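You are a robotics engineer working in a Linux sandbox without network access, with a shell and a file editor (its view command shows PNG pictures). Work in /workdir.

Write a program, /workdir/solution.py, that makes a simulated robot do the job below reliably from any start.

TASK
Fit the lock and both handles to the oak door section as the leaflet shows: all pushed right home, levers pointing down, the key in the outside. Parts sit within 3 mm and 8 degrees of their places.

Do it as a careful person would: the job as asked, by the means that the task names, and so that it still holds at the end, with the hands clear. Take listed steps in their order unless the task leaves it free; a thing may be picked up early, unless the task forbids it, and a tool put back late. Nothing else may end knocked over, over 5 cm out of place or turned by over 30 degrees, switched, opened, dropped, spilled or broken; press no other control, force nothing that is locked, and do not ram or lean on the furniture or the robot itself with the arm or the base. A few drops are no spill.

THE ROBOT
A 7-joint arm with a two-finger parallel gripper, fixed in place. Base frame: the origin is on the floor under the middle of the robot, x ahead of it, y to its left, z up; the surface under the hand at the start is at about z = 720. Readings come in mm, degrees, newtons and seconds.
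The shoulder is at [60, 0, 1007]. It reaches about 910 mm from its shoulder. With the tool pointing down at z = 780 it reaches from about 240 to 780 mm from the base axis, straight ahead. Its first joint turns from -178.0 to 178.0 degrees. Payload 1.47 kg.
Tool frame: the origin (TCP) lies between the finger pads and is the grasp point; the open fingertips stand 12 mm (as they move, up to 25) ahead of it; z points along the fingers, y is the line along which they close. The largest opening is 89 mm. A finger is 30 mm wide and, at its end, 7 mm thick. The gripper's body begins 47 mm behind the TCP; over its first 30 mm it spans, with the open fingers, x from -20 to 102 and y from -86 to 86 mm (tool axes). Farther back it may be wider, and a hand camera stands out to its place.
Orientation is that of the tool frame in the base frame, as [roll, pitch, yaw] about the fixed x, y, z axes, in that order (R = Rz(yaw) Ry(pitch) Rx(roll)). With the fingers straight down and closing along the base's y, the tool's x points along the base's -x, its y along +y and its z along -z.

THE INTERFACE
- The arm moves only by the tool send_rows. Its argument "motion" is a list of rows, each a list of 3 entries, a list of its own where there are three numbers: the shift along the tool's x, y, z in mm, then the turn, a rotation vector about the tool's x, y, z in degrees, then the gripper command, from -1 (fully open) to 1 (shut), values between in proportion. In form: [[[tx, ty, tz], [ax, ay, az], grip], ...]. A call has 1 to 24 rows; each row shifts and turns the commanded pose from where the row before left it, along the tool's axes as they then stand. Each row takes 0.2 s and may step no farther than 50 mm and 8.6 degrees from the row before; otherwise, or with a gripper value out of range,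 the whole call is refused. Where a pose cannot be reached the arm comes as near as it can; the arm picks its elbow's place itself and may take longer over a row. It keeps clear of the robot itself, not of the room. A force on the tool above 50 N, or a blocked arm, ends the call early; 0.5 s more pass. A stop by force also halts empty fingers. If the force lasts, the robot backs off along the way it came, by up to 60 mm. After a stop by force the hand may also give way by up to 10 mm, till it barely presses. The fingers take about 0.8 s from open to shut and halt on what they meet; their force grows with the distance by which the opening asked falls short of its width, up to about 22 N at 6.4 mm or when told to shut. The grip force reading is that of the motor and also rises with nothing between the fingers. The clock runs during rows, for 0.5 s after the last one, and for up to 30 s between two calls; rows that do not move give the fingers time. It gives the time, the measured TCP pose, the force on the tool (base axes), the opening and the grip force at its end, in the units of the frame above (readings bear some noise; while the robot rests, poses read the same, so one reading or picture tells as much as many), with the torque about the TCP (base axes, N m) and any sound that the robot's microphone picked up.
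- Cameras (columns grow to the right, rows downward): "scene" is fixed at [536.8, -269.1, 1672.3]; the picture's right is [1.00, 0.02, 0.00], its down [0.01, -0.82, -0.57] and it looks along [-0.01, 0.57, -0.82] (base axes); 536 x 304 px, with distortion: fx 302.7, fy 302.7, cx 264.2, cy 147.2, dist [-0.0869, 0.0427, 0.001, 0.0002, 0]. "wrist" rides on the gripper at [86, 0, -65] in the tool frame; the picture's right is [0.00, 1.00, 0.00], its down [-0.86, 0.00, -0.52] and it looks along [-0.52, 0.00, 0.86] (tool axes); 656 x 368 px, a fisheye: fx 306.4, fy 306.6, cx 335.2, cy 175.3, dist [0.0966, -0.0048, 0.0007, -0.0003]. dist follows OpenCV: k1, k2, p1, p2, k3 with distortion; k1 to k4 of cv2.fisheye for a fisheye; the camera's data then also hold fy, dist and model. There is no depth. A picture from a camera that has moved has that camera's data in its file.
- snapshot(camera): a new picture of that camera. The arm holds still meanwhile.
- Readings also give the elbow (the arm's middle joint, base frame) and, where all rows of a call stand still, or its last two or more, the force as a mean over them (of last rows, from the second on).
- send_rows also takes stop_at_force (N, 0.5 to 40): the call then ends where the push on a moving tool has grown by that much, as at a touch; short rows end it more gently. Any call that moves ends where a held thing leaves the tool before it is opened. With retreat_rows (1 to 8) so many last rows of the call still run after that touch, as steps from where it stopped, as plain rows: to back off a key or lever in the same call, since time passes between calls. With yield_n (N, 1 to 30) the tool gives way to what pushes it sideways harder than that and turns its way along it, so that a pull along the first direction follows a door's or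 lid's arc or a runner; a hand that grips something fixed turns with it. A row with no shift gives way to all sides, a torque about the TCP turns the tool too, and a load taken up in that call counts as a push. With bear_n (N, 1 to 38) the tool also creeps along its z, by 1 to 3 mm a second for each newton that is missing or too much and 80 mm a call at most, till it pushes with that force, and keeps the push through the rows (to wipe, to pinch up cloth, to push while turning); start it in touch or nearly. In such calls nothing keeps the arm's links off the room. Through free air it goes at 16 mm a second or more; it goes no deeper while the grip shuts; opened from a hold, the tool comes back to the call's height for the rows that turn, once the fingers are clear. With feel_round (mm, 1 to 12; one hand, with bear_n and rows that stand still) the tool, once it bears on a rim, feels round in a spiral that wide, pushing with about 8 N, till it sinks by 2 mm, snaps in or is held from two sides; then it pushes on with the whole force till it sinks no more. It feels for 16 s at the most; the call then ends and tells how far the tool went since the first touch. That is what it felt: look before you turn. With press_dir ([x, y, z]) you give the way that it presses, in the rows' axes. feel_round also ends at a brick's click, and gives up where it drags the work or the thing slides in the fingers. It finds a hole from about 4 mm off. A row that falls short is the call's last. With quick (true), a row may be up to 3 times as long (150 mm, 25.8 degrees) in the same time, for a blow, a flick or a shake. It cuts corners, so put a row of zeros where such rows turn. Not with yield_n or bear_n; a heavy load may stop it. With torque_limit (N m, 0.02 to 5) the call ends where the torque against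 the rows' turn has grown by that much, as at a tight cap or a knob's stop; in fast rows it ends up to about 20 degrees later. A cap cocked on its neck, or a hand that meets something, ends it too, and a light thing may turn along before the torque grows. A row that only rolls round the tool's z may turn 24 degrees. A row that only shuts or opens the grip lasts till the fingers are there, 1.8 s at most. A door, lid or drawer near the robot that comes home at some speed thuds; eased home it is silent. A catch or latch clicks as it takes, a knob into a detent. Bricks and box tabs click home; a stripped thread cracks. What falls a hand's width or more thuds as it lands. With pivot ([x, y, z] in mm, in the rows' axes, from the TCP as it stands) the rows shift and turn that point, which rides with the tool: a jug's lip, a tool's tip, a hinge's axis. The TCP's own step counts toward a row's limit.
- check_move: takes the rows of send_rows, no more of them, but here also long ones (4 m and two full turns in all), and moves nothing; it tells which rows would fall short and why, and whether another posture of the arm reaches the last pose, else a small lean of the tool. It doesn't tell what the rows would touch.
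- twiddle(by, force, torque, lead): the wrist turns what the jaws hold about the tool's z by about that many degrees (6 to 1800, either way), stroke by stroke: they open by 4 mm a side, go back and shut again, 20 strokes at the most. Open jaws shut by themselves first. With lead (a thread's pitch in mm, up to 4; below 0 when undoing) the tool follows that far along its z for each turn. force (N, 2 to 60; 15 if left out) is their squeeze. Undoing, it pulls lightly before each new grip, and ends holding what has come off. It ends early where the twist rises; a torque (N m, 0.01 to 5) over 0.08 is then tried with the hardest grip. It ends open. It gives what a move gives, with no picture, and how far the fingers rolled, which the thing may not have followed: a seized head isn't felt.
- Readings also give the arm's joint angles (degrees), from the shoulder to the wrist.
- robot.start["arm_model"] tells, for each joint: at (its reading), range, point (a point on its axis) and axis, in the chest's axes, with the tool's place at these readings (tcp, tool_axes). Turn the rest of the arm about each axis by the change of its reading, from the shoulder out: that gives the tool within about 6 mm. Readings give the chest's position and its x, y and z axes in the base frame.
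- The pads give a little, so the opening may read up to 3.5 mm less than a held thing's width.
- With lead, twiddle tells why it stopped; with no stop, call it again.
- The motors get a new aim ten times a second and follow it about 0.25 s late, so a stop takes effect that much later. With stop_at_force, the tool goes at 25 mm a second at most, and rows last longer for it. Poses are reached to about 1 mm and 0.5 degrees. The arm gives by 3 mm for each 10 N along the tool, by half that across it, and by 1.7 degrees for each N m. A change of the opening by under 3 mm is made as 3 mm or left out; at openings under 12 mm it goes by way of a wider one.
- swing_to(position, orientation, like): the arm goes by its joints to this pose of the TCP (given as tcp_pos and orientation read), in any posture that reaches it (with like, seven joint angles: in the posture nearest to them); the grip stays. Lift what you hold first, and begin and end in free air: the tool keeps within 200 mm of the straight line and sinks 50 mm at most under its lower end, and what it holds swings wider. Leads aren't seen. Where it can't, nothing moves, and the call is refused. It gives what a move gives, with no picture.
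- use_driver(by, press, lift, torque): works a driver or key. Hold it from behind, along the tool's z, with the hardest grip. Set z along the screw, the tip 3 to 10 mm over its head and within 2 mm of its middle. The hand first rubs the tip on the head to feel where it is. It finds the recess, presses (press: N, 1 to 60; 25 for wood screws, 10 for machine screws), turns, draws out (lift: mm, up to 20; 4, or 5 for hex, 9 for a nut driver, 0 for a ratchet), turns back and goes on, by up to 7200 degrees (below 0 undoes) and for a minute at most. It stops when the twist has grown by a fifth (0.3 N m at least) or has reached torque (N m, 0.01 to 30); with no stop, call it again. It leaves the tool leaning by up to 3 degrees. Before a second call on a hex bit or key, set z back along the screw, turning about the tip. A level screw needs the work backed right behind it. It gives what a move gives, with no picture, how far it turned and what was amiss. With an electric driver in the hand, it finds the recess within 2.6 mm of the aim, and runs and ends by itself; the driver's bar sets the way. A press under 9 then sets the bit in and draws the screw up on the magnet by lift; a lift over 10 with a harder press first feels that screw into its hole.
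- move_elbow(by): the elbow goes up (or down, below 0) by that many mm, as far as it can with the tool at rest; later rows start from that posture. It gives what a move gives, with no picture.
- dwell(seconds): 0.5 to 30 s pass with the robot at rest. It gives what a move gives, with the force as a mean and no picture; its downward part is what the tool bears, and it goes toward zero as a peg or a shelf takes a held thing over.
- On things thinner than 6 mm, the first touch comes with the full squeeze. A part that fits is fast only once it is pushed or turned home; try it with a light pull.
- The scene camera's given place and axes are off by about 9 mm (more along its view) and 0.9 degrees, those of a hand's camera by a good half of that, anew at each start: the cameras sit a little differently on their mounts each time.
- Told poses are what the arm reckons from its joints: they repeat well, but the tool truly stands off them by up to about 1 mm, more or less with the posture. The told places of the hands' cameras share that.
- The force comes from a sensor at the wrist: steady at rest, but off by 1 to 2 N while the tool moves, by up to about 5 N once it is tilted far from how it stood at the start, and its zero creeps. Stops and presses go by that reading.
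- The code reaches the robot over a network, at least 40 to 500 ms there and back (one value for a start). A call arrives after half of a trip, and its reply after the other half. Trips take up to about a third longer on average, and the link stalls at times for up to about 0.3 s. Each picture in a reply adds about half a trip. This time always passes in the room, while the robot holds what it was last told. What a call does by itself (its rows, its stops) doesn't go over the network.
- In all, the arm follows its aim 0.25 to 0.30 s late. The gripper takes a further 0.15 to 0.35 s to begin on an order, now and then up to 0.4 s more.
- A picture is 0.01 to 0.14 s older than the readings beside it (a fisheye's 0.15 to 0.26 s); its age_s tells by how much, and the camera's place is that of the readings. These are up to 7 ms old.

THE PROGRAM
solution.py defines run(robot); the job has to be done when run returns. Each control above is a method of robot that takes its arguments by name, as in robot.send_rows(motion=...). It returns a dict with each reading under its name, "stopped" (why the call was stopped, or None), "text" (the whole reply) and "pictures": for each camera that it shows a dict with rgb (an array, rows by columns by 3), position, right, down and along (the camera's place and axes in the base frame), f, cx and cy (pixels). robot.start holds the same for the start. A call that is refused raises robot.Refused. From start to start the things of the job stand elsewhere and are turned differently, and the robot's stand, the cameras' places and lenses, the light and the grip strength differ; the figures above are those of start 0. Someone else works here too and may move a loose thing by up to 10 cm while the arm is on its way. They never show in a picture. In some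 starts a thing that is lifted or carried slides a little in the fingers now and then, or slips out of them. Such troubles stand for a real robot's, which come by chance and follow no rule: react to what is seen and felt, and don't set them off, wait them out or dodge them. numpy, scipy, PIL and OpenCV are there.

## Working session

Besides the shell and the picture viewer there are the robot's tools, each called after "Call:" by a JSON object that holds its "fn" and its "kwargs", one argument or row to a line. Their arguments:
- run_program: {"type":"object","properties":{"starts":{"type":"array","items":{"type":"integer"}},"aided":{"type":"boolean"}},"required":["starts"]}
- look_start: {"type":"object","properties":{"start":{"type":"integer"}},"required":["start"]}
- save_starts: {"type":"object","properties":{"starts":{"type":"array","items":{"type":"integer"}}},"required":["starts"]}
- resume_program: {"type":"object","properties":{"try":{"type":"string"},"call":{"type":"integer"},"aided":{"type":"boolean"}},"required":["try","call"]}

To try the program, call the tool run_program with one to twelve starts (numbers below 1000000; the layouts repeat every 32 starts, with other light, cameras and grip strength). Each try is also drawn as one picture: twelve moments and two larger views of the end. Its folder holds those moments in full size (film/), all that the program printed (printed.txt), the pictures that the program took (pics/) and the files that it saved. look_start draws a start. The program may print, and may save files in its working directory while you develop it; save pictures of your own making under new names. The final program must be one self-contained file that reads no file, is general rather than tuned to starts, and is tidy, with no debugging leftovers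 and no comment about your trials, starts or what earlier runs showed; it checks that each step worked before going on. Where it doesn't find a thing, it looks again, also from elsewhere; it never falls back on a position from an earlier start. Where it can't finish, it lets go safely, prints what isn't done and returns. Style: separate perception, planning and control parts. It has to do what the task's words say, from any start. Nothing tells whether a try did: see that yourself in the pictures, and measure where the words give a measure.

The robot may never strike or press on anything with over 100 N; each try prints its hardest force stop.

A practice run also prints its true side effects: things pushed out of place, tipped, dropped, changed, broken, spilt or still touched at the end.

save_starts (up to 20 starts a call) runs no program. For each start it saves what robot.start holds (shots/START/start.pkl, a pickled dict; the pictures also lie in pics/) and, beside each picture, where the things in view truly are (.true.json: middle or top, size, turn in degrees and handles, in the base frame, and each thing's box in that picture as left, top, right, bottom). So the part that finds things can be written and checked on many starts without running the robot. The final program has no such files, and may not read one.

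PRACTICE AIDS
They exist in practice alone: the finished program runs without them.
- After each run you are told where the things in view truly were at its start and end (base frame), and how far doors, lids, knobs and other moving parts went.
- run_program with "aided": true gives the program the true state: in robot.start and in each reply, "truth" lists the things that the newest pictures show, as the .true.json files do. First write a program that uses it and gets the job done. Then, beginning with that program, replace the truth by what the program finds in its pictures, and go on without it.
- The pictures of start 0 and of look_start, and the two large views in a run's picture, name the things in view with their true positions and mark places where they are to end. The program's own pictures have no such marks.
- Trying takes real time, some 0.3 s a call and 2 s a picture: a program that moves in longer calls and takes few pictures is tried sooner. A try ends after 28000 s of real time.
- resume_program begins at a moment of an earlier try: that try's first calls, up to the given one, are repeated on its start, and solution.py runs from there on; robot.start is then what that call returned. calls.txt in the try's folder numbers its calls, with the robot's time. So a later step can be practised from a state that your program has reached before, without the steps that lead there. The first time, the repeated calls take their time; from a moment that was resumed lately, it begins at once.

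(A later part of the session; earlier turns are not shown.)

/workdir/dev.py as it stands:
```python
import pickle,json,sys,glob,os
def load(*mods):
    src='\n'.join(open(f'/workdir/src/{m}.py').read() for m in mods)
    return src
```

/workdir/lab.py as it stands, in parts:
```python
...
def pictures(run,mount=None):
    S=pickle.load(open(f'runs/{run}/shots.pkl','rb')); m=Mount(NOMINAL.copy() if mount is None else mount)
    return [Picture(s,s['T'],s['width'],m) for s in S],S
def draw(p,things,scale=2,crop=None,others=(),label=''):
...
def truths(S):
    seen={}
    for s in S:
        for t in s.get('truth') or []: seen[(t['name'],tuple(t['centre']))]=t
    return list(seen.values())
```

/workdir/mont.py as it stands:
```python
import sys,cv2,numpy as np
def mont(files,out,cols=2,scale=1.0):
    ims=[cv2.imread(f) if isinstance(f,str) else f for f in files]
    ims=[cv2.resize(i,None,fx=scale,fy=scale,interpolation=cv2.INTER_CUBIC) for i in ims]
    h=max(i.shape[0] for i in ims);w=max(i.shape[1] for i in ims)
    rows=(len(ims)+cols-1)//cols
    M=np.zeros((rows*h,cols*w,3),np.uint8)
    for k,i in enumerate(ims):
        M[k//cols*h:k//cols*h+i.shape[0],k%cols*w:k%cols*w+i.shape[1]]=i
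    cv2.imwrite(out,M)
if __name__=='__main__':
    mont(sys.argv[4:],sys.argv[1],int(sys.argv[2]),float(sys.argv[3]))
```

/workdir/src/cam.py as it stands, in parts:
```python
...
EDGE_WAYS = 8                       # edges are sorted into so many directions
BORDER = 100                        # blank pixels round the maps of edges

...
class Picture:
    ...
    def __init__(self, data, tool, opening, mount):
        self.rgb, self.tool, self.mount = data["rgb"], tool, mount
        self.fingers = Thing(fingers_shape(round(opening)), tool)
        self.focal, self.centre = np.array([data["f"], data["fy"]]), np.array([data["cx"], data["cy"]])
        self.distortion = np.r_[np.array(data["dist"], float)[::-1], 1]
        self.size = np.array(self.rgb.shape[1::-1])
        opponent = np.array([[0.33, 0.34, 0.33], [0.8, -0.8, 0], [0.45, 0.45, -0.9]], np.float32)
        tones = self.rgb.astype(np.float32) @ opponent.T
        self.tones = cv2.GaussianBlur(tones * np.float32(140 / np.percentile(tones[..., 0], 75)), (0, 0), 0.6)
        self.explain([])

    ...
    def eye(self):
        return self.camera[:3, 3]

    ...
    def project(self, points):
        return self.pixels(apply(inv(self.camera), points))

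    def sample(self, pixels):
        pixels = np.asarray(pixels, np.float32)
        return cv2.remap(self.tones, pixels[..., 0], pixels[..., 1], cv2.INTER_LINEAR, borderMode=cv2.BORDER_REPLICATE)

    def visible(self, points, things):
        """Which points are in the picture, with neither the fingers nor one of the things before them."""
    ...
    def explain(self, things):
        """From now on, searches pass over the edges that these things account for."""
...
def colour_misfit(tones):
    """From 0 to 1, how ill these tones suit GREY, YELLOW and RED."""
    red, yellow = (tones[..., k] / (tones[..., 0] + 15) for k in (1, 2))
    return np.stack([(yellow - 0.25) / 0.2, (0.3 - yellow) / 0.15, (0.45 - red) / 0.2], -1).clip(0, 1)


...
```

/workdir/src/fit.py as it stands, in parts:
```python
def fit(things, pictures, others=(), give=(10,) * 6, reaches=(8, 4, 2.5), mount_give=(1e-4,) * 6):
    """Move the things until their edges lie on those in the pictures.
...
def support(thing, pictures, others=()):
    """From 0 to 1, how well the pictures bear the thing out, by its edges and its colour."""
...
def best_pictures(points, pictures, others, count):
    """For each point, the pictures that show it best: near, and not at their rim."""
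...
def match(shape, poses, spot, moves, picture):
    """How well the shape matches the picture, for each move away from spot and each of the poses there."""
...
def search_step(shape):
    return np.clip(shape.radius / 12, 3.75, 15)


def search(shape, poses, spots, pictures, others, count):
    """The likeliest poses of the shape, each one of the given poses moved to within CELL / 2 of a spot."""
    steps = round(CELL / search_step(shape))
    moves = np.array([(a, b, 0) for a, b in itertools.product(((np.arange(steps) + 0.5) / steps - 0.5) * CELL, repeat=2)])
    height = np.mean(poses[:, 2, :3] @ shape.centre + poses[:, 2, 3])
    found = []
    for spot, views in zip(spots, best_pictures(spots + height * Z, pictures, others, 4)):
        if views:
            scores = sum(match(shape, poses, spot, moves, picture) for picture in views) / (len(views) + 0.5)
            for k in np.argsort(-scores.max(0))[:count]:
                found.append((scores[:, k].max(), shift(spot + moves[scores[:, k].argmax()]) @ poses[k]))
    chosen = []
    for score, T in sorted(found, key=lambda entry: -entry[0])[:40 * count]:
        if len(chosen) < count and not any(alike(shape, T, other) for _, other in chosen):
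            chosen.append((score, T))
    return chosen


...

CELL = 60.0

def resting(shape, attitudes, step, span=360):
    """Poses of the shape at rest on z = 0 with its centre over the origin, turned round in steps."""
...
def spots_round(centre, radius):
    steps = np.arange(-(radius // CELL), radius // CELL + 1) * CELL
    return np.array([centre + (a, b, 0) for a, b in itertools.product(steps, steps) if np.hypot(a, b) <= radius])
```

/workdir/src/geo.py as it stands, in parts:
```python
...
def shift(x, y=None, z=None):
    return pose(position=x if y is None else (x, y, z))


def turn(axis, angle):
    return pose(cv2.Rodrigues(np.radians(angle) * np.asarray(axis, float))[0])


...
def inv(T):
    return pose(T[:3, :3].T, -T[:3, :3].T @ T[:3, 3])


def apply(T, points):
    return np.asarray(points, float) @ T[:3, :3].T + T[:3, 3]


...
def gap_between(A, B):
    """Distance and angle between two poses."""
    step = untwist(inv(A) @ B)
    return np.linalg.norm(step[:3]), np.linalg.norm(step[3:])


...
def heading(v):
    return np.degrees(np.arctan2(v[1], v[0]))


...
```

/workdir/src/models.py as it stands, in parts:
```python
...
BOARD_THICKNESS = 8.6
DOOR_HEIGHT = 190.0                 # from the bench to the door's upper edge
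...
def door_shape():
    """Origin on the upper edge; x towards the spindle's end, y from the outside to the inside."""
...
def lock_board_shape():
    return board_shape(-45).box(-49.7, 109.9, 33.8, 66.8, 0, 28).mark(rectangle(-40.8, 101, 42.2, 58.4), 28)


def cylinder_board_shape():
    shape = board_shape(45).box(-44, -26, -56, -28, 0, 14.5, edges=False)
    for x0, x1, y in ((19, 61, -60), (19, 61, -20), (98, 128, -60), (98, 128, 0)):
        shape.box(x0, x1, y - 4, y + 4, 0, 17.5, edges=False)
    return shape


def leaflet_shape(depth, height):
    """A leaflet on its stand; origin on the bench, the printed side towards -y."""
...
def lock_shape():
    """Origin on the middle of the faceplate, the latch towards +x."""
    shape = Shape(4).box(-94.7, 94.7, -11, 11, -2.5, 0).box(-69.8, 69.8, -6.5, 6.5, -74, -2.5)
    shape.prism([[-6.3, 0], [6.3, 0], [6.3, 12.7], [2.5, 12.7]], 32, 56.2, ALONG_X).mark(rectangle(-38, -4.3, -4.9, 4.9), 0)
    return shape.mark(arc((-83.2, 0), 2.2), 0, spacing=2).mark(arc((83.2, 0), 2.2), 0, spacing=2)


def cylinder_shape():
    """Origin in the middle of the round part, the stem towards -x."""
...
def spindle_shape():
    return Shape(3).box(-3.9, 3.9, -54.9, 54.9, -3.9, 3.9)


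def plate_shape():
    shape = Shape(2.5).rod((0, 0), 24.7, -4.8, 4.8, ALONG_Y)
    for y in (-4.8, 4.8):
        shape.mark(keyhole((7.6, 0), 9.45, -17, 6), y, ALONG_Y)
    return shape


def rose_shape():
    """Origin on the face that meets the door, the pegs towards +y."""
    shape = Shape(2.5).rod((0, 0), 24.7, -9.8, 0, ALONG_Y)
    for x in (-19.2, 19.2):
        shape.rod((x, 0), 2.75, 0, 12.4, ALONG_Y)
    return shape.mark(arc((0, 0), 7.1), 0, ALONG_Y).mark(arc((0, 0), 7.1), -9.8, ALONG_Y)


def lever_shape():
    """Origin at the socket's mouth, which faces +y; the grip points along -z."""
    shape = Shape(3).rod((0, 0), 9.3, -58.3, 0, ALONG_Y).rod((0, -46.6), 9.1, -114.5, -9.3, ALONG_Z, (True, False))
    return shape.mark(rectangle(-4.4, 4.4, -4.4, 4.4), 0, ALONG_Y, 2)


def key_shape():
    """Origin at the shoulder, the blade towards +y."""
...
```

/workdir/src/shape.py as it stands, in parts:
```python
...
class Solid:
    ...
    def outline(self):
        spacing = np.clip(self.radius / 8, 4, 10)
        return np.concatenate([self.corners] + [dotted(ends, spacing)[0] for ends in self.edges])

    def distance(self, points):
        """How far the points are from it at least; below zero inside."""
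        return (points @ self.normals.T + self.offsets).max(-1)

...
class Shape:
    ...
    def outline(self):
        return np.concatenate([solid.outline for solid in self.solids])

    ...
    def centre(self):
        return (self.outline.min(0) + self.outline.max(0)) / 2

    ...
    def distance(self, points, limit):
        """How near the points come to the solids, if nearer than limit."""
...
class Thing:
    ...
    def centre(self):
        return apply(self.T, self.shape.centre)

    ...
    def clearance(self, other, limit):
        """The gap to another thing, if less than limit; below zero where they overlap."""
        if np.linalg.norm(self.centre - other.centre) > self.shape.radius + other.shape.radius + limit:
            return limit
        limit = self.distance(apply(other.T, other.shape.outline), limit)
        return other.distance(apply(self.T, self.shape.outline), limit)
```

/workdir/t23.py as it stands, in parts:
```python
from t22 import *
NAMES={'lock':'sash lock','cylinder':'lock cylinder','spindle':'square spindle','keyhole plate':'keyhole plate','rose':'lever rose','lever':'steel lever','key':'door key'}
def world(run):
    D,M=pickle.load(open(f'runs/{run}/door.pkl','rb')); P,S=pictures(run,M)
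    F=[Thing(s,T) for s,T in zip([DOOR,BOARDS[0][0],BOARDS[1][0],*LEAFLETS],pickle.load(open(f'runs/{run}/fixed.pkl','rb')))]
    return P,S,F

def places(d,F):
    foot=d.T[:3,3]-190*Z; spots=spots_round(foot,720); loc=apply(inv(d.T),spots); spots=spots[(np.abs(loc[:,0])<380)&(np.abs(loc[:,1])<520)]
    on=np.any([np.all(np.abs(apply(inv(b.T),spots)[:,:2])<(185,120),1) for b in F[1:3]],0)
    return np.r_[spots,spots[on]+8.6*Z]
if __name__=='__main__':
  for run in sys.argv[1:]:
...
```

View /workdir/v/a.png

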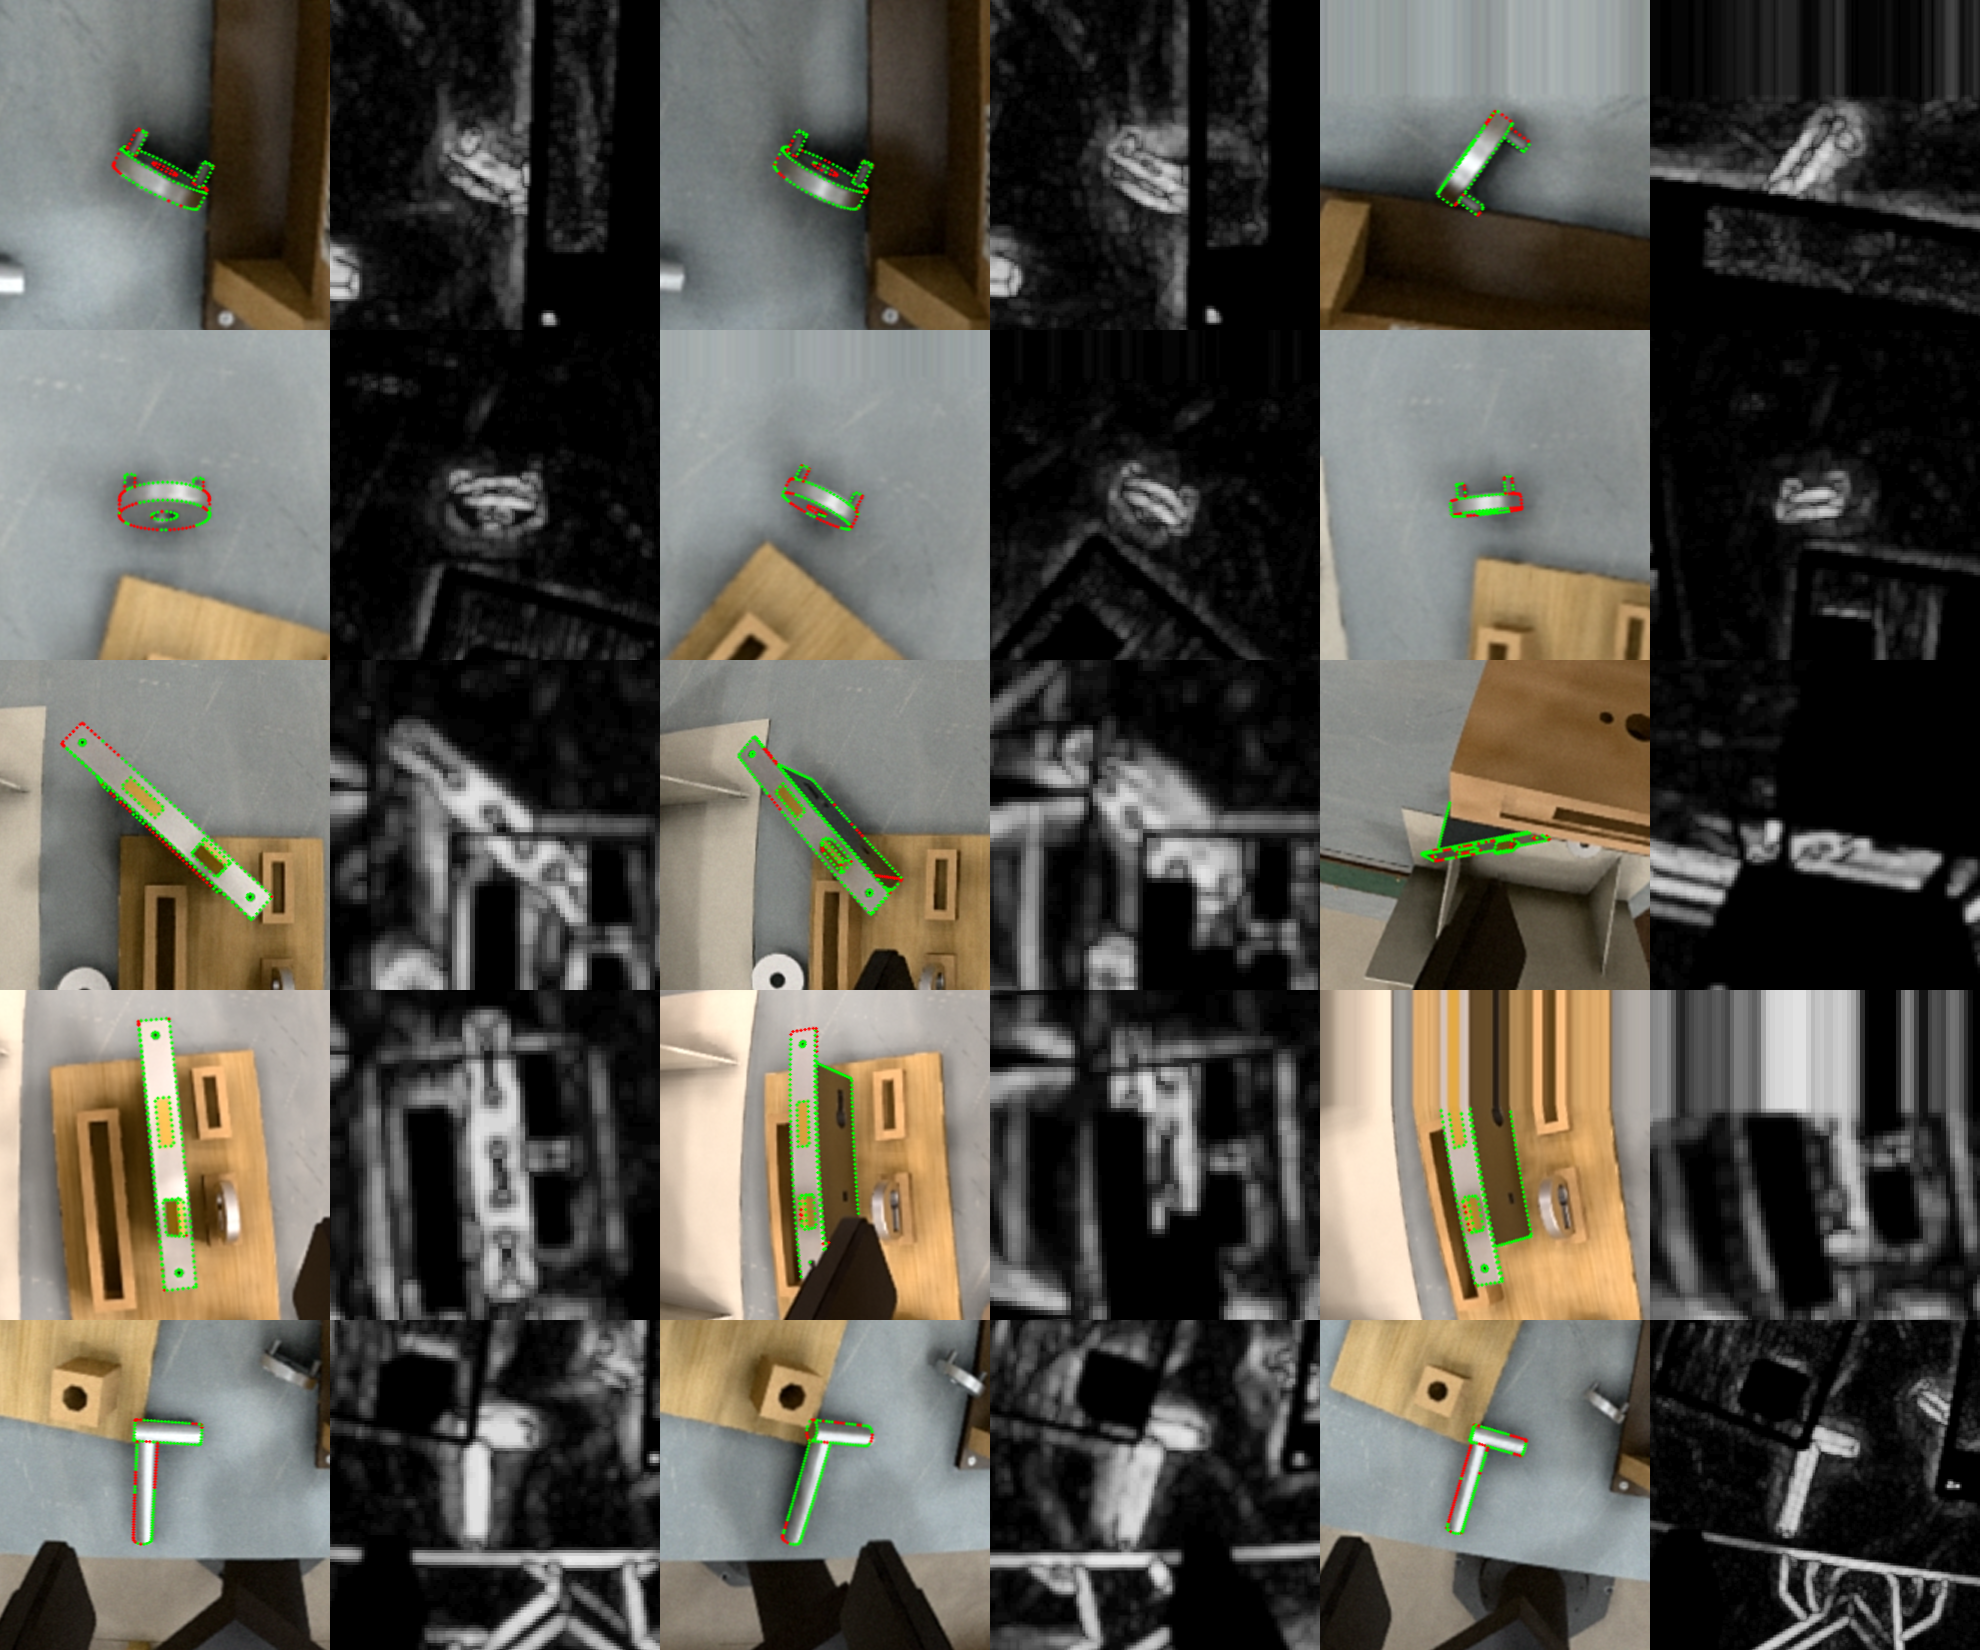

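```bash
cd /workdir && cat > src/kinds.py <<'E'
class Kind:
    """A kind of thing: its shape, how it may lie, and where it belongs in the door.

    twins are turns that leave the shape as it is, doubts are moves after which it looks much the same.
    """

    def __init__(self, name, shape, attitudes=(np.eye(4),), twins=(), doubts=(), homes=(), holders=None):
        self.name, self.shape, self.attitudes, self.doubts, self.homes = name, shape, attitudes, doubts, homes
        self.twins, self.holders = [np.eye(4), *twins], holders or {}

    @cached_property
    def rests(self):
        return resting(self.shape, self.attitudes, np.clip(600 / self.shape.radius, 5, 15))


def both_faces(home):
    """A home on the door's outside, and the one opposite."""
    return [home, shift(home[:3, 3] * (1, -1, 1)) @ turn(Z, 180)]


def either_way(axis, *lengths):
    return [shift(sign * length * axis) for length in lengths for sign in (-1, 1)]


def common_holders(row):
    """Poses, on a board, of parts in the holders that both boards have."""
    return {LEVER: [shift(-105, row, 115) @ turn(Z, a) @ shift(0, 46.6, 0) for a in range(0, 360, 15)],
            PLATE: [shift(20, row, 25.4) @ turn(Z, a) for a in (0, 180)],
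            ROSE: [shift(110, row, 25.4) @ turn(Z, a) @ shift(0, 4.9, 0) for a in (0, 180)]}


LOCK = Kind("lock", lock_shape(), [np.eye(4), turn(X, 86.5), turn(X, -86.5)], doubts=[turn(Z, 180)], homes=[np.eye(4)])
CYLINDER = Kind("cylinder", cylinder_shape(), [turn(Y, -8)], [turn(X, 180)], homes=[shift(-30, 0, -50)])
SPINDLE = Kind("spindle", spindle_shape(), doubts=either_way(Y, 5), homes=[shift(36, 0, -50)],
               twins=[turn(Z, a) @ turn(Y, b) for a in (0, 180) for b in (0, 90, 180, 270)][1:])
PLATE = Kind("keyhole plate", plate_shape(), [turn(X, 90), *(turn(Y, a) for a in range(-90, 91, 45))], [turn(X, 180)],
             [turn(Y, a) for a in range(45, 360, 45)], [shift(-38, -27, -50), shift(-38, 27, -50) @ turn(X, 180)])
ROSE = Kind("rose", rose_shape(), [turn(X, 90), turn(X, -60), *(turn(Y, a) for a in range(0, 180, 45))], [turn(Y, 180)],
            [shift(0, -9.8, 0) @ turn(Z, 180), *(turn(Y, a) for a in range(30, 180, 30))], both_faces(shift(36, -22, -50)))
LEVER = Kind("lever", lever_shape(), [turn(Y, 90), turn(Y, -90)], homes=both_faces(shift(36, -32, -50)),
             doubts=either_way(Y, 7) + either_way(Z, 7, 15))
KEY = Kind("key", key_shape(), [np.eye(4), turn(Y, 180)], doubts=[turn(Y, 180)], homes=[shift(-32, -33, -50)])
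PARTS = LOCK, LEVER, CYLINDER, SPINDLE, KEY, PLATE, ROSE       # the easiest to tell apart come first

DOOR = Kind("door", door_shape(), doubts=[turn(Z, 180), *either_way(X, 12, 24)])
BOARDS = (Kind("lock board", lock_board_shape(),
               holders={**common_holders(-45), LOCK: [shift(30, 50, 74) @ turn(Z, a) for a in (0, 180)]}),
          Kind("cylinder board", cylinder_board_shape(),
               holders={**common_holders(45), CYLINDER: [shift(48.1, -40, 22.8)], SPINDLE: [shift(115, -30, 18.4)],
                        KEY: [shift(-35, -26.7, 18.6)]}))
LEAFLETS = tuple(Kind("leaflet", leaflet_shape(*size), doubts=either_way(Y, 12, 25)) for size in ((235, 236), (193, 265)))


class Item(Thing):
    """A thing of a known kind, with how well the last pictures of it bore it out."""

    def __init__(self, kind, T):
        super().__init__(kind.shape, T)
        self.kind, self.support = kind, 0.0
E
cat > src/scene.py <<'E'
# =============================================================================
# Perception: what stands where
# =============================================================================

SURE = 0.38                         # the least support with which a thing counts as seen
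BENCH_CELL = 10.0


class Scene:
    """The door, the bench top, and the things that have been found."""

    def __init__(self):
        self.door, self.items, self.bench = None, [], np.zeros((0, 3))

    def without(self, *items):
        return [item for item in self.items if item not in items]

    def of(self, *kinds):
        return [item for item in self.items if item.kind in kinds]

    @property
    def foot(self):
        """The door's frame, lowered to the bench."""
        return self.door.T @ shift(0, 0, -DOOR_HEIGHT)

    def weigh(self, item, pictures, others, give=None):
        """Fit the item to the pictures that show it best, and note their support."""
        large = item.shape.radius > 150
        views = best_pictures(item.centre[None], pictures, others, 8 if large else 5)[0]
        if views:
            fit([item], views, others, give or ((20, 20, 6, 1, 1, 10) if large else (10, 10, 10, 15, 15, 15)),
                (12, 6, 3) if large else (8, 4, 2.5))
        item.support = support(item, views, others) if views else 0.0
        return item

    def polish(self, item, pictures, others, give=None):
        """Weigh the item, and its look-alike poses too; it takes the best of them."""
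        self.weigh(item, pictures, others, give)
        for _ in range(3):
            rivals = [self.weigh(Item(item.kind, item.T @ doubt), pictures, others, give) for doubt in item.kind.doubts]
            rival = max(rivals, key=lambda rival: rival.support, default=item)
            if rival.support < item.support + 0.01:
                break
            item.T, item.support = rival.T, rival.support
        return item

    def seek(self, kind, spots, pictures, others):
        """The best borne out thing of this kind near the spots that is clear of the others, or None."""
        for picture in pictures:
            picture.explain(others)
        found = [self.weigh(Item(kind, T), pictures, others) for T in search(kind.shape, kind.rests, spots, pictures, others)]
        found = sorted((item for item in found if self.has_room(item, others)), key=lambda item: -item.support)
        found = [self.polish(item, pictures, others) for item in found[:5]]
        return max((item for item in found if self.has_room(item, others)), key=lambda item: item.support, default=None)

    def has_room(self, item, others):
        sunk = self.door is not None and apply(item.T, item.shape.outline)[:, 2].min() < self.foot[2, 3] - 15
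        return not sunk and all(item.clearance(other, 0) > -6 for other in others)

    def find_door(self, spots, pictures):
        door = self.seek(DOOR, spots, pictures, [])
        if door is not None and door.support > 0.25:
            self.door, self.items = door, [door]
        return self.door is not None

    def calibrate(self, pictures):
        """Fix the door's pose and the camera's place on the hand together."""
        for _ in range(2):
            self.polish(self.door, pictures, [])
            fit([self.door], pictures, reaches=(10, 6, 4, 2.5, 2), mount_give=(6, 6, 6, 1, 1, 1))
        self.door.support = support(self.door, pictures)

    def map_bench(self, pictures):
        """Find the points round the door where the pictures show bare bench top."""
        steps = np.arange(-700, 701, BENCH_CELL)
        local = np.array([(a, b, 0) for a, b in itertools.product(steps, steps)])
        points = apply(self.foot, local)
        tones = np.array([np.where(picture.visible(points, self.items)[:, None],
                                   picture.sample(picture.project(points)[None])[0], np.nan) for picture in pictures])
        hues = np.dstack([np.log(tones[..., :1] + 15) / 15, tones[..., 1:] / (tones[..., :1] + 15)])
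        usual = np.nanmedian(hues[:, self.door.shape.solids[2].distance(local - DOOR_HEIGHT * Z) < 60], (0, 1))
        votes = (np.abs(hues - usual).max(2) < 0.06).sum(0)
        bare = (votes > 0.6 * np.isfinite(tones[..., 0]).sum(0)).reshape(len(steps), -1).astype(np.uint8)
        self.bench = points[cv2.morphologyEx(bare, cv2.MORPH_OPEN, np.ones((3, 3))).ravel() > 0]

    def resting_spots(self, centre, radius):
        """Spots round the centre, on the bench and on the boards, near which a part could lie."""
        spots = spots_round(np.r_[centre[:2], self.foot[2, 3]], radius)
        on_bench = np.array([np.any(np.abs(self.bench - spot).max(1) < CELL) for spot in spots])
        on_board = np.array([any(board.distance(spot[None], CELL) < CELL / 2 for board in self.of(*BOARDS)) for spot in spots])
        return np.r_[spots[on_bench], spots[on_board] + BOARD_THICKNESS * Z]

    def lacks(self, kind):
        return len(self.of(kind)) < max(1, len(kind.homes))

    def keep(self, item, least=SURE):
        if item is not None and item.support > least:
            self.items.append(item)
        return item in self.items

    def find_missing(self, pictures, centre, radius):
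        """Search these pictures for all that isn't known: boards, leaflets, parts in their holders, loose parts."""
        for kind in filter(self.lacks, BOARDS + LEAFLETS):
            self.keep(self.seek(kind, spots_round(np.r_[centre[:2], self.foot[2, 3]], radius + 100), pictures, self.items), 0.48)
        if not len(self.bench):
            self.map_bench(pictures)
        for board in self.of(*BOARDS):
            for kind, poses in board.kind.holders.items():
                if self.lacks(kind):
                    held = [self.weigh(Item(kind, board.T @ T), pictures, self.items, (3, 3, 3, 5, 5, 5)) for T in poses]
                    best = self.polish(max(held, key=lambda item: item.support), pictures, self.items, (3, 3, 3, 5, 5, 5))
                    self.keep(best if self.has_room(best, self.without(board)) else None)
        for kind in PARTS:
            while self.lacks(kind) and self.keep(self.seek(kind, self.resting_spots(centre, radius), pictures, self.items), 0.3):
                pass
E
python3 - <<'E'
s=open('/workdir/src/fit.py').read()
old=s[s.index("def search(shape"):s.index("CELL = 60.0")]
new='''def search(shape, poses, spots, pictures, others, count=30):
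    """The likeliest poses of the shape, each one of the given poses moved to within CELL / 2 of a spot."""
    steps = round(CELL / search_step(shape))
    moves = np.array([(a, b, 0) for a, b in itertools.product(((np.arange(steps) + 0.5) / steps - 0.5) * CELL, repeat=2)])
    height = np.mean(poses[:, 2, :3] @ shape.centre + poses[:, 2, 3])
    found = []
    for spot, views in zip(spots, best_pictures(spots + height * Z, pictures, others, 4)):
        if views:
            scores = sum(match(shape, poses, spot, moves, picture) for picture in views) / (len(views) + 0.5)
            for k in np.argsort(-scores.max(0))[:8]:
                found.append((scores[:, k].max(), shift(spot + moves[scores[:, k].argmax()]) @ poses[k]))
    chosen = []
    for _, T in sorted(found, key=lambda entry: -entry[0])[:40 * count]:
        gaps = np.array([gap_between(T @ shift(shape.centre), other @ shift(shape.centre)) for other in chosen]).reshape(-1, 2)
        crowded = np.sum(gaps[:, 0] < shape.radius) >= 5
        if not crowded and not np.any(np.all(gaps < (2 * search_step(shape), 20), 1)):
            chosen.append(T)
        if len(chosen) == count:
            break
    return chosen


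'''
open('/workdir/src/fit.py','w').write(s.replace(old,new))
s=open('/workdir/lab.py').read().replace("'fit']","'fit','kinds','scene']")
s+='''
NAMES={'lock':'sash lock','cylinder':'lock cylinder','spindle':'square spindle','keyhole plate':'keyhole plate','rose':'lever rose','lever':'steel lever','key':'door key'}
def err(item,TR):
    return min([np.linalg.norm(item.centre-x['centre']) for x in TR if x['name']==NAMES.get(item.kind.name,item.kind.name)] or [-1])
ALL={k.name+str(i):k for i,k in enumerate((DOOR,)+BOARDS+LEAFLETS+PARTS)}
def dump(sc,mount,f): pickle.dump(([( [n for n in ALL if ALL[n] is i.kind][0],i.T,i.support) for i in sc.items],sc.bench,mount.T),open(f,'wb'))
def undump(f):
    it,b,M=pickle.load(open(f,'rb')); sc=Scene(); sc.bench=b
    for n,T,s in it: i=Item(ALL[n],T); i.support=s; sc.items.append(i)
    sc.door=sc.items[0]; return sc,M
'''
open('/workdir/lab.py','w').write(s)
E
cat > t27.py <<'E'
from lab import *
for run in sys.argv[1:]:
    P,S=pictures(run); TR=truths(S); t0=time.time(); sc=Scene(); base=np.array([60,0,720.])
    sp=spots_round(base,700); sc.find_door(sp[np.linalg.norm(sp-base,axis=1)>300],P[:3]); s0=sc.door.support
    sc.calibrate(P); t1=time.time(); sc.find_missing(P,sc.door.centre,600)
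    print(run[4:],f'door {s0:.2f} {sc.door.support:.2f} y{heading(sc.door.T[:,0]):.0f} t{t1-t0:.0f}+{time.time()-t1:.0f}',' '.join(f"{i.kind.name[:4]} {i.support:.2f}/{err(i,TR):.0f}"+('!!' if err(i,TR)>6 else '') for i in sc.items[1:]),'N',len(sc.items),flush=True)
    dump(sc,P[0].mount,f'runs/{run}/scene.pkl')
E
python3 t27.py 019_start3 020_start0 020_start1 020_start11 020_start5 > v/1.txt & python3 t27.py 020_start2 020_start21 020_start23 020_start25  > v/2.txt; wait; cat v/1.txt v/2.txt
```

```text
start3 door 0.57 0.79 y-0 t6+57 lock 0.64/1 cyli 0.68/1 leaf 0.65/2 leaf 0.70/3 keyh 0.50/1 lock 0.68/1 keyh 0.51/3 cyli 0.76/1 spin 0.69/4 key 0.80/1 leve 0.55/14!! leve 0.52/2 rose 0.74/1 rose 0.61/1 N 15
start0 door 0.58 0.72 y45 t6+55 lock 0.58/1 cyli 0.68/1 leaf 0.69/2 leaf 0.72/4 keyh 0.54/1 lock 0.65/1 keyh 0.54/2 cyli 0.67/1 spin 0.68/6 key 0.77/1 leve 0.47/3 leve 0.46/403!! rose 0.56/1 rose 0.54/1 N 15
start1 door 0.76 0.79 y45 t8+54 lock 0.69/2 cyli 0.70/2 leaf 0.68/3 leaf 0.74/4 leve 0.55/1 keyh 0.57/2 keyh 0.62/2 cyli 0.72/2 spin 0.66/1 key 0.75/1 lock 0.48/499!! leve 0.56/2 rose 0.83/1 rose 0.57/1 N 15
start11 door 0.59 0.71 y0 t6+66 lock 0.67/1 cyli 0.67/0 leaf 0.51/3 leaf 0.73/4 keyh 0.49/2 keyh 0.53/1 cyli 0.61/1 spin 0.61/4 key 0.70/2 lock 0.65/1 leve 0.55/2 leve 0.41/3 rose 0.62/2 rose 0.59/2 N 15
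start5 door 0.67 0.75 y45 t11+65 lock 0.61/1 cyli 0.69/2 leaf 0.71/2 leaf 0.78/4 keyh 0.58/1 lock 0.67/1 keyh 0.59/1 cyli 0.73/1 spin 0.64/5 key 0.77/1 leve 0.47/2 leve 0.38/410!! rose 0.72/14!! rose 0.44/536!! N 15
start2 door 0.54 0.70 y45 t7+57 lock 0.69/0 cyli 0.64/0 leaf 0.70/3 leaf 0.78/5 keyh 0.56/1 keyh 0.59/3 cyli 0.68/1 spin 0.71/1 key 0.77/1 lock 0.70/2 leve 0.37/445!! leve 0.47/479!! rose 0.70/1 rose 0.47/323!! N 15
start21 door 0.64 0.72 y0 t6+55 lock 0.65/1 cyli 0.65/1 leaf 0.58/2 leaf 0.74/4 keyh 0.51/1 keyh 0.56/1 cyli 0.60/0 spin 0.63/2 key 0.75/2 lock 0.58/2 leve 0.56/5 leve 0.60/590!! rose 0.55/586!! rose 0.47/531!! N 15
start23 door 0.50 0.69 y45 t8+58 lock 0.58/1 cyli 0.63/1 leaf 0.69/2 leaf 0.74/4 keyh 0.44/2 keyh 0.47/1 cyli 0.59/1 spin 0.63/2 key 0.71/1 lock 0.40/530!! leve 0.55/4 leve 0.48/571!! rose 0.59/1 rose 0.58/1 N 15
start25 door 0.67 0.74 y-0 t7+62 lock 0.68/1 cyli 0.67/0 leaf 0.60/3 leaf 0.72/4 keyh 0.47/1 keyh 0.48/1 cyli 0.66/1 spin 0.69/2 key 0.76/1 lock 0.64/1 leve 0.56/5 leve 0.50/2 rose 0.75/13!! rose 0.51/2 N 15
```

```bash
cd /workdir && cat > t28.py <<'E'
from lab import *
rows=[]
for run in sys.argv[1:]:
    sc,M=undump(f'runs/{run}/scene.pkl'); P,S=pictures(run,M); TR=truths(S)
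    im=np.zeros((330,330,3),np.uint8); loc=apply(inv(sc.foot),sc.bench); f=lambda p:(int(165-p[1]/4.4),int(165-p[0]/4.4))
    for p in loc: cv2.circle(im,f(p),1,(120,120,120),-1)
    for i in sc.items:
        for p in apply(inv(sc.foot)@i.T,i.shape.outline): im[np.clip(f(p)[1],0,329),np.clip(f(p)[0],0,329)]=(0,0,255) if err(i,TR)>6 else (0,255,0)
    rows.append(im)
    for i in sc.items[1:]:
        if err(i,TR)>10:
            p=best_pictures(i.centre[None],P,sc.without(i),1)[0]
            if not p: continue
            p=p[0]; u=p.project(i.centre); s=2
            im=cv2.getRectSubPix(draw(p,[i],s,others=sc.without(i)),(330,330),tuple(map(float,u*s))); cv2.putText(im,f'{run[4:]} {i.kind.name} {i.support:.2f}',(4,16),0,0.5,(0,255,255),1); rows.append(im)
mont(rows,'v/a.png',6)
E
python3 t28.py 019_start3 020_start0 020_start1 020_start5 020_start2 020_start21 020_start23 020_start25
```

```text
(no output)
```

View /workdir/v/a.png

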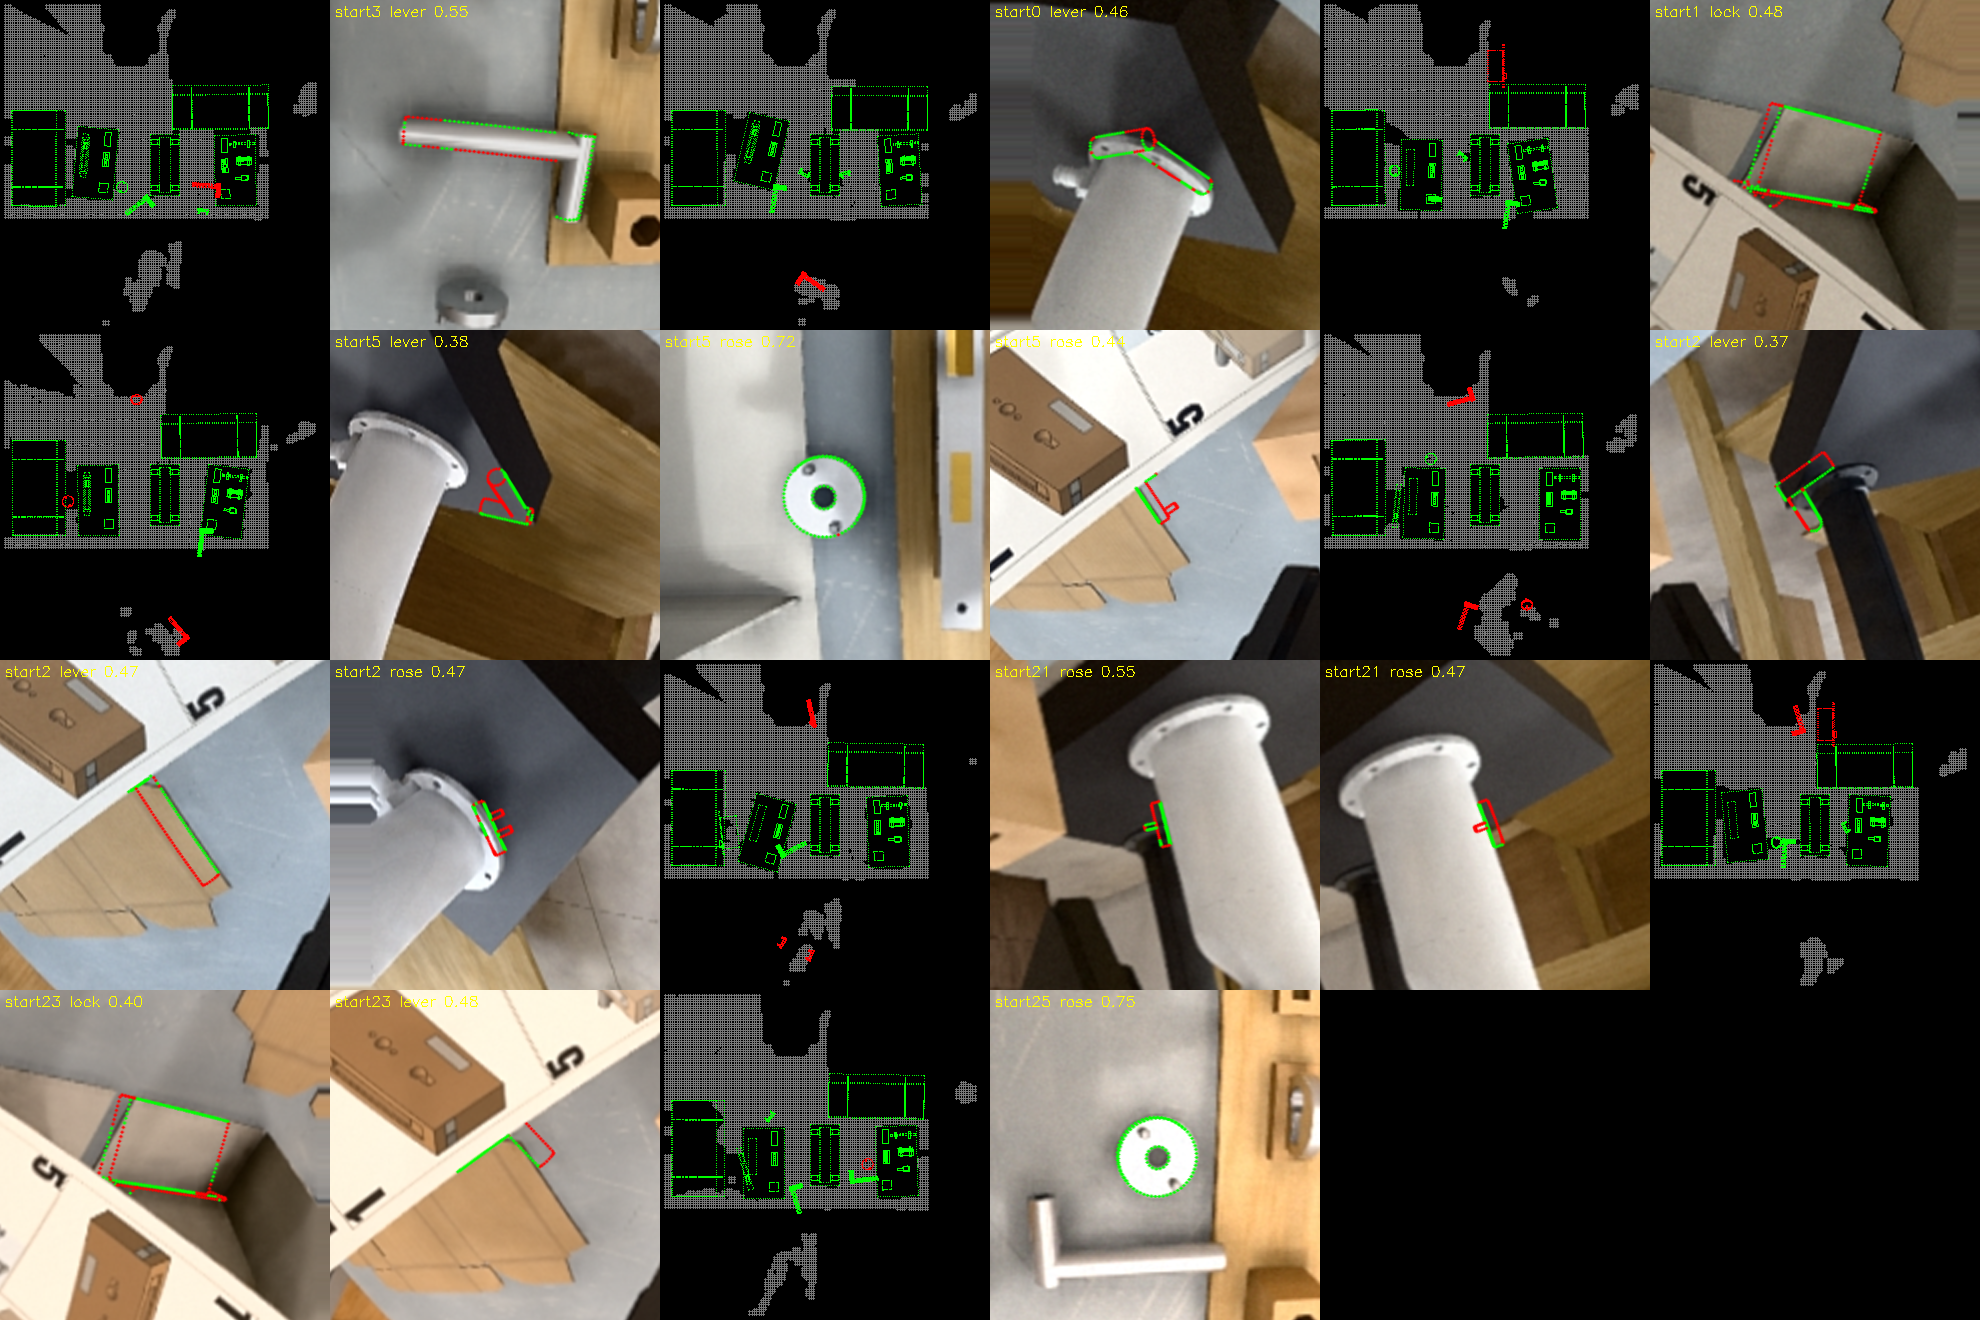

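```bash
cd /workdir && python3 - <<'E'
s=open('src/scene.py').read()
s=s.replace('''        self.bench = points[cv2.morphologyEx(bare, cv2.MORPH_OPEN, np.ones((3, 3))).ravel() > 0]
''','''        bare = cv2.morphologyEx(bare, cv2.MORPH_OPEN, np.ones((3, 3)))
        patches = cv2.connectedComponents(cv2.dilate(bare, np.ones((5, 5))))[1] * bare
        self.bench = points[patches.ravel() == np.bincount(patches[patches > 0]).argmax()]
''')
s=s.replace('''        sunk = self.door is not None and apply(item.T, item.shape.outline)[:, 2].min() < self.foot[2, 3] - 15
''','''        outline = apply(item.T, item.shape.outline)
        middle = outline[np.linalg.norm(outline - item.centre, axis=1) < 45]
        sunk = item.kind in PARTS and np.any(middle[:, 2] < self.foot[2, 3] - 5)
''')
s=s.replace('''            rival = max(rivals, key=lambda rival: rival.support, default=item)
            if rival.support < item.support + 0.01:
                break
''','''            rival = best_of(rival for rival in rivals if rival.support > item.support + 0.01 and self.has_room(rival, others))
            if rival is None:
                break
''')
s=s.replace('''        return max((item for item in found if self.has_room(item, others)), key=lambda item: item.support, default=None)
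''','''        return best_of(item for item in found if self.has_room(item, others))
''')
s=s.replace("max(held, key=lambda item: item.support)","best_of(held)")
s=s.replace('''class Scene:''','''def best_of(items):
    return max(items, key=lambda item: item.support, default=None)


class Scene:''')
s=s.replace("item.support = support(item, views, others) if views else 0.0","item.support = support(item, views, others) * min(1, 0.6 + 0.2 * len(views)) if views else 0.0")
s=s.replace("        on_bench = np.array([np.any","        spots = spots[np.linalg.norm(spots[:, :2], axis=1) < REACH]\n        on_bench = np.array([np.any")
s=s.replace("BENCH_CELL = 10.0","BENCH_CELL = 10.0\nREACH = 880.0                       # nothing farther from the base axis can be picked up")
open('src/scene.py','w').write(s)
s=open('src/cam.py').read()
s=s.replace("tones = self.rgb.astype(np.float32) @ opponent.T","tones = self.rgb.astype(np.float32) @ opponent.T * np.float32([1,CW,CW])").replace("BORDER = 100 ","CW=float(os.environ.get('CW',1))\nBORDER = 100 ")
s=s.replace("tones[..., k] / (tones[..., 0] + 15) for","tones[..., k] / CW / (tones[..., 0] + 15) for")
open('src/cam.py','w').write(s)
s=open('src/scene.py').read().replace("tones[..., 1:] / (tones","tones[..., 1:] / CW / (tones")
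open('src/scene.py','w').write(s)
E
R="019_start3 020_start0 020_start1 020_start11 020_start5 020_start2 020_start21 020_start23 020_start25"
sed -i 's/for i in sc.items\[1:\]),/for i in sc.items[1:] if i.kind in (LOCK,LEVER,ROSE,SPINDLE) or err(i,TR)>6),/' t27.py
(CW=1 timeout 570 python3 t27.py $R > v/1.txt & CW=2.2 timeout 570 python3 t27.py $R > v/2.txt; wait); cat v/1.txt; echo; cat v/2.txt
```

```text
start3 door 0.57 0.79 y-0 t8+81 lock 0.68/1 spin 0.69/4 leve 0.56/489!! leve 0.52/2 rose 0.74/1 rose 0.61/1 N 15
start0 door 0.58 0.72 y45 t8+87 lock 0.65/1 spin 0.68/5 leve 0.47/3 leve 0.43/4 rose 0.56/1 rose 0.54/1 N 15
start1 door 0.76 0.79 y45 t11+79 leve 0.55/1 spin 0.66/1 lock 0.60/1 leve 0.56/2 rose 0.83/1 rose 0.57/1 N 15
start11 door 0.59 0.71 y0 t9+95 spin 0.61/5 lock 0.65/1 leve 0.55/2 leve 0.40/2 rose 0.62/2 rose 0.59/2 N 15
start5 door 0.67 0.75 y45 t11+73 lock 0.67/1 spin 0.64/5 leve 0.47/2 rose 0.72/2 rose 0.54/1 N 14
start2 door 0.54 0.70 y45 t9+77 spin 0.71/1 lock 0.70/2 leve 0.33/39!! leve 0.33/329!! rose 0.70/1 rose 0.55/1 N 15

start3 door 0.59 0.82 y-0 t8+82 lock 0.72/1 spin 0.82/5 leve 0.53/2 leve 0.36/131!! rose 0.74/1 rose 0.49/5 N 15
start0 door 0.61 0.76 y45 t8+87 lock 0.69/1 spin 0.81/3 leve 0.49/3 leve 0.39/42!! rose 0.58/1 N 14
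start1 door 0.78 0.81 y45 t11+78 leve 0.60/2 spin 0.80/1 lock 0.43/42!! leve 0.59/2 rose 0.83/1 rose 0.60/1 N 15
start11 door 0.63 0.75 y0 t9+91 spin 0.78/6!! lock 0.66/1 leve 0.59/2 leve 0.41/2 rose 0.66/2 rose 0.63/1 N 15
start5 door 0.70 0.78 y45 t11+74 lock 0.73/1 spin 0.76/7!! leve 0.49/2 leve 0.32/231!! rose 0.72/2 rose 0.55/0 N 15
start2 door 0.56 0.73 y45 t10+76 spin 0.83/1 lock 0.72/1 leve 0.35/36!! leve 0.34/329!! rose 0.71/1 rose 0.56/1 N 15
```

```bash
cd /workdir && export OMP_NUM_THREADS=1 && cat > t29.py <<'E'
from lab import *
rows=[]
for run,k in eval(sys.argv[1]):
    sc,M=undump(f'runs/{run}/scene.pkl'); P,S=pictures(run,M); TR=truths(S)
    x=[t for t in TR if t['name']=='steel lever'][k]; c=np.array(x['centre']); O=[i for i in sc.items if i.kind not in (LEVER,ROSE)]
    t=sc.seek(LEVER,np.array([[c[0],c[1],720],[c[0],c[1],728]]),P,O); print(run,x,t.support,t.centre-c,t.T[2,:3])
    V=best_pictures(c[None],P,O,3)[0]
    for p in (V*3)[:3]:
        u=p.project(c); s=2.4
        rows.append(cv2.getRectSubPix(draw(p,[],s),(330,330),tuple(map(float,u*s)))); rows.append(cv2.getRectSubPix(draw(p,[t],s,others=O),(330,330),tuple(map(float,u*s))))
mont(rows,'v/a.png',6)
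E
python3 t29.py "[('020_start2',0),('020_start2',1),('020_start5',0),('020_start5',1),('019_start3',1)]"
```

```text
Traceback (most recent call last):
  File "/workdir/t29.py", line 6, in <module>
    t=sc.seek(LEVER,np.array([[c[0],c[1],720],[c[0],c[1],728]]),P,O); print(run,x,t.support,t.centre-c,t.T[2,:3])
                                                                                  ^^^^^^^^^
AttributeError: 'NoneType' object has no attribute 'support'
```

```bash
cd /workdir && export OMP_NUM_THREADS=1 && sed -i 's/^    t=sc.seek(LEVER/    sc.has_room=lambda *a: True\n    t=sc.seek(LEVER/; s/t.T\[2,:3\])/t.T[2,:3],apply(t.T,t.shape.outline)[:,2].min())/' t29.py && python3 t29.py "[('020_start2',0),('020_start2',1),('020_start5',0),('020_start5',1),('019_start3',1)]"
```

```text
020_start2 {'name': 'steel lever', 'centre': [159.0, 515.0, 729.0], 'size': [58.0, 19.0, 124.0], 'yaw': 154.0, 'tilt': 90, 'foot_top_z': [720.0, 739.0]} 0.4145562900496968 [ -5.02   0.53 -17.93] [ 0.97 -0.21  0.13] 697.5409859773804
020_start2 {'name': 'steel lever', 'centre': [335.0, 448.0, 738.0], 'size': [58.0, 19.0, 124.0], 'yaw': -8.0, 'tilt': 99, 'foot_top_z': [719.0, 757.0]} 0.47496998990284195 [-0.62  0.94 -1.95] [ 0.98  0.05 -0.18] 716.1153143991886
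020_start5 {'name': 'steel lever', 'centre': [370.0, 459.0, 735.0], 'size': [58.0, 19.0, 124.0], 'yaw': -137.0, 'tilt': 85, 'foot_top_z': [718.0, 751.0]} 0.5644104156522991 [-0.53  1.27 -0.37] [ 1.   -0.04  0.06] 722.3925846112907
020_start5 {'name': 'steel lever', 'centre': [488.0, 89.0, 733.0], 'size': [58.0, 19.0, 124.0], 'yaw': 129.0, 'tilt': 82, 'foot_top_z': [714.0, 752.0]} 0.4641723937020838 [-0.34  1.83 -1.23] [ 0.99 -0.1   0.13] 716.3695293372637
019_start3 {'name': 'steel lever', 'centre': [364.0, -235.0, 734.0], 'size': [58.0, 19.0, 124.0], 'yaw': -4.0, 'tilt': 85, 'foot_top_z': [719.0, 750.0]} 0.5548018275835792 [-0.03 -0.57 -6.06] [ 0.98 -0.02  0.21] 706.3766944090185
```

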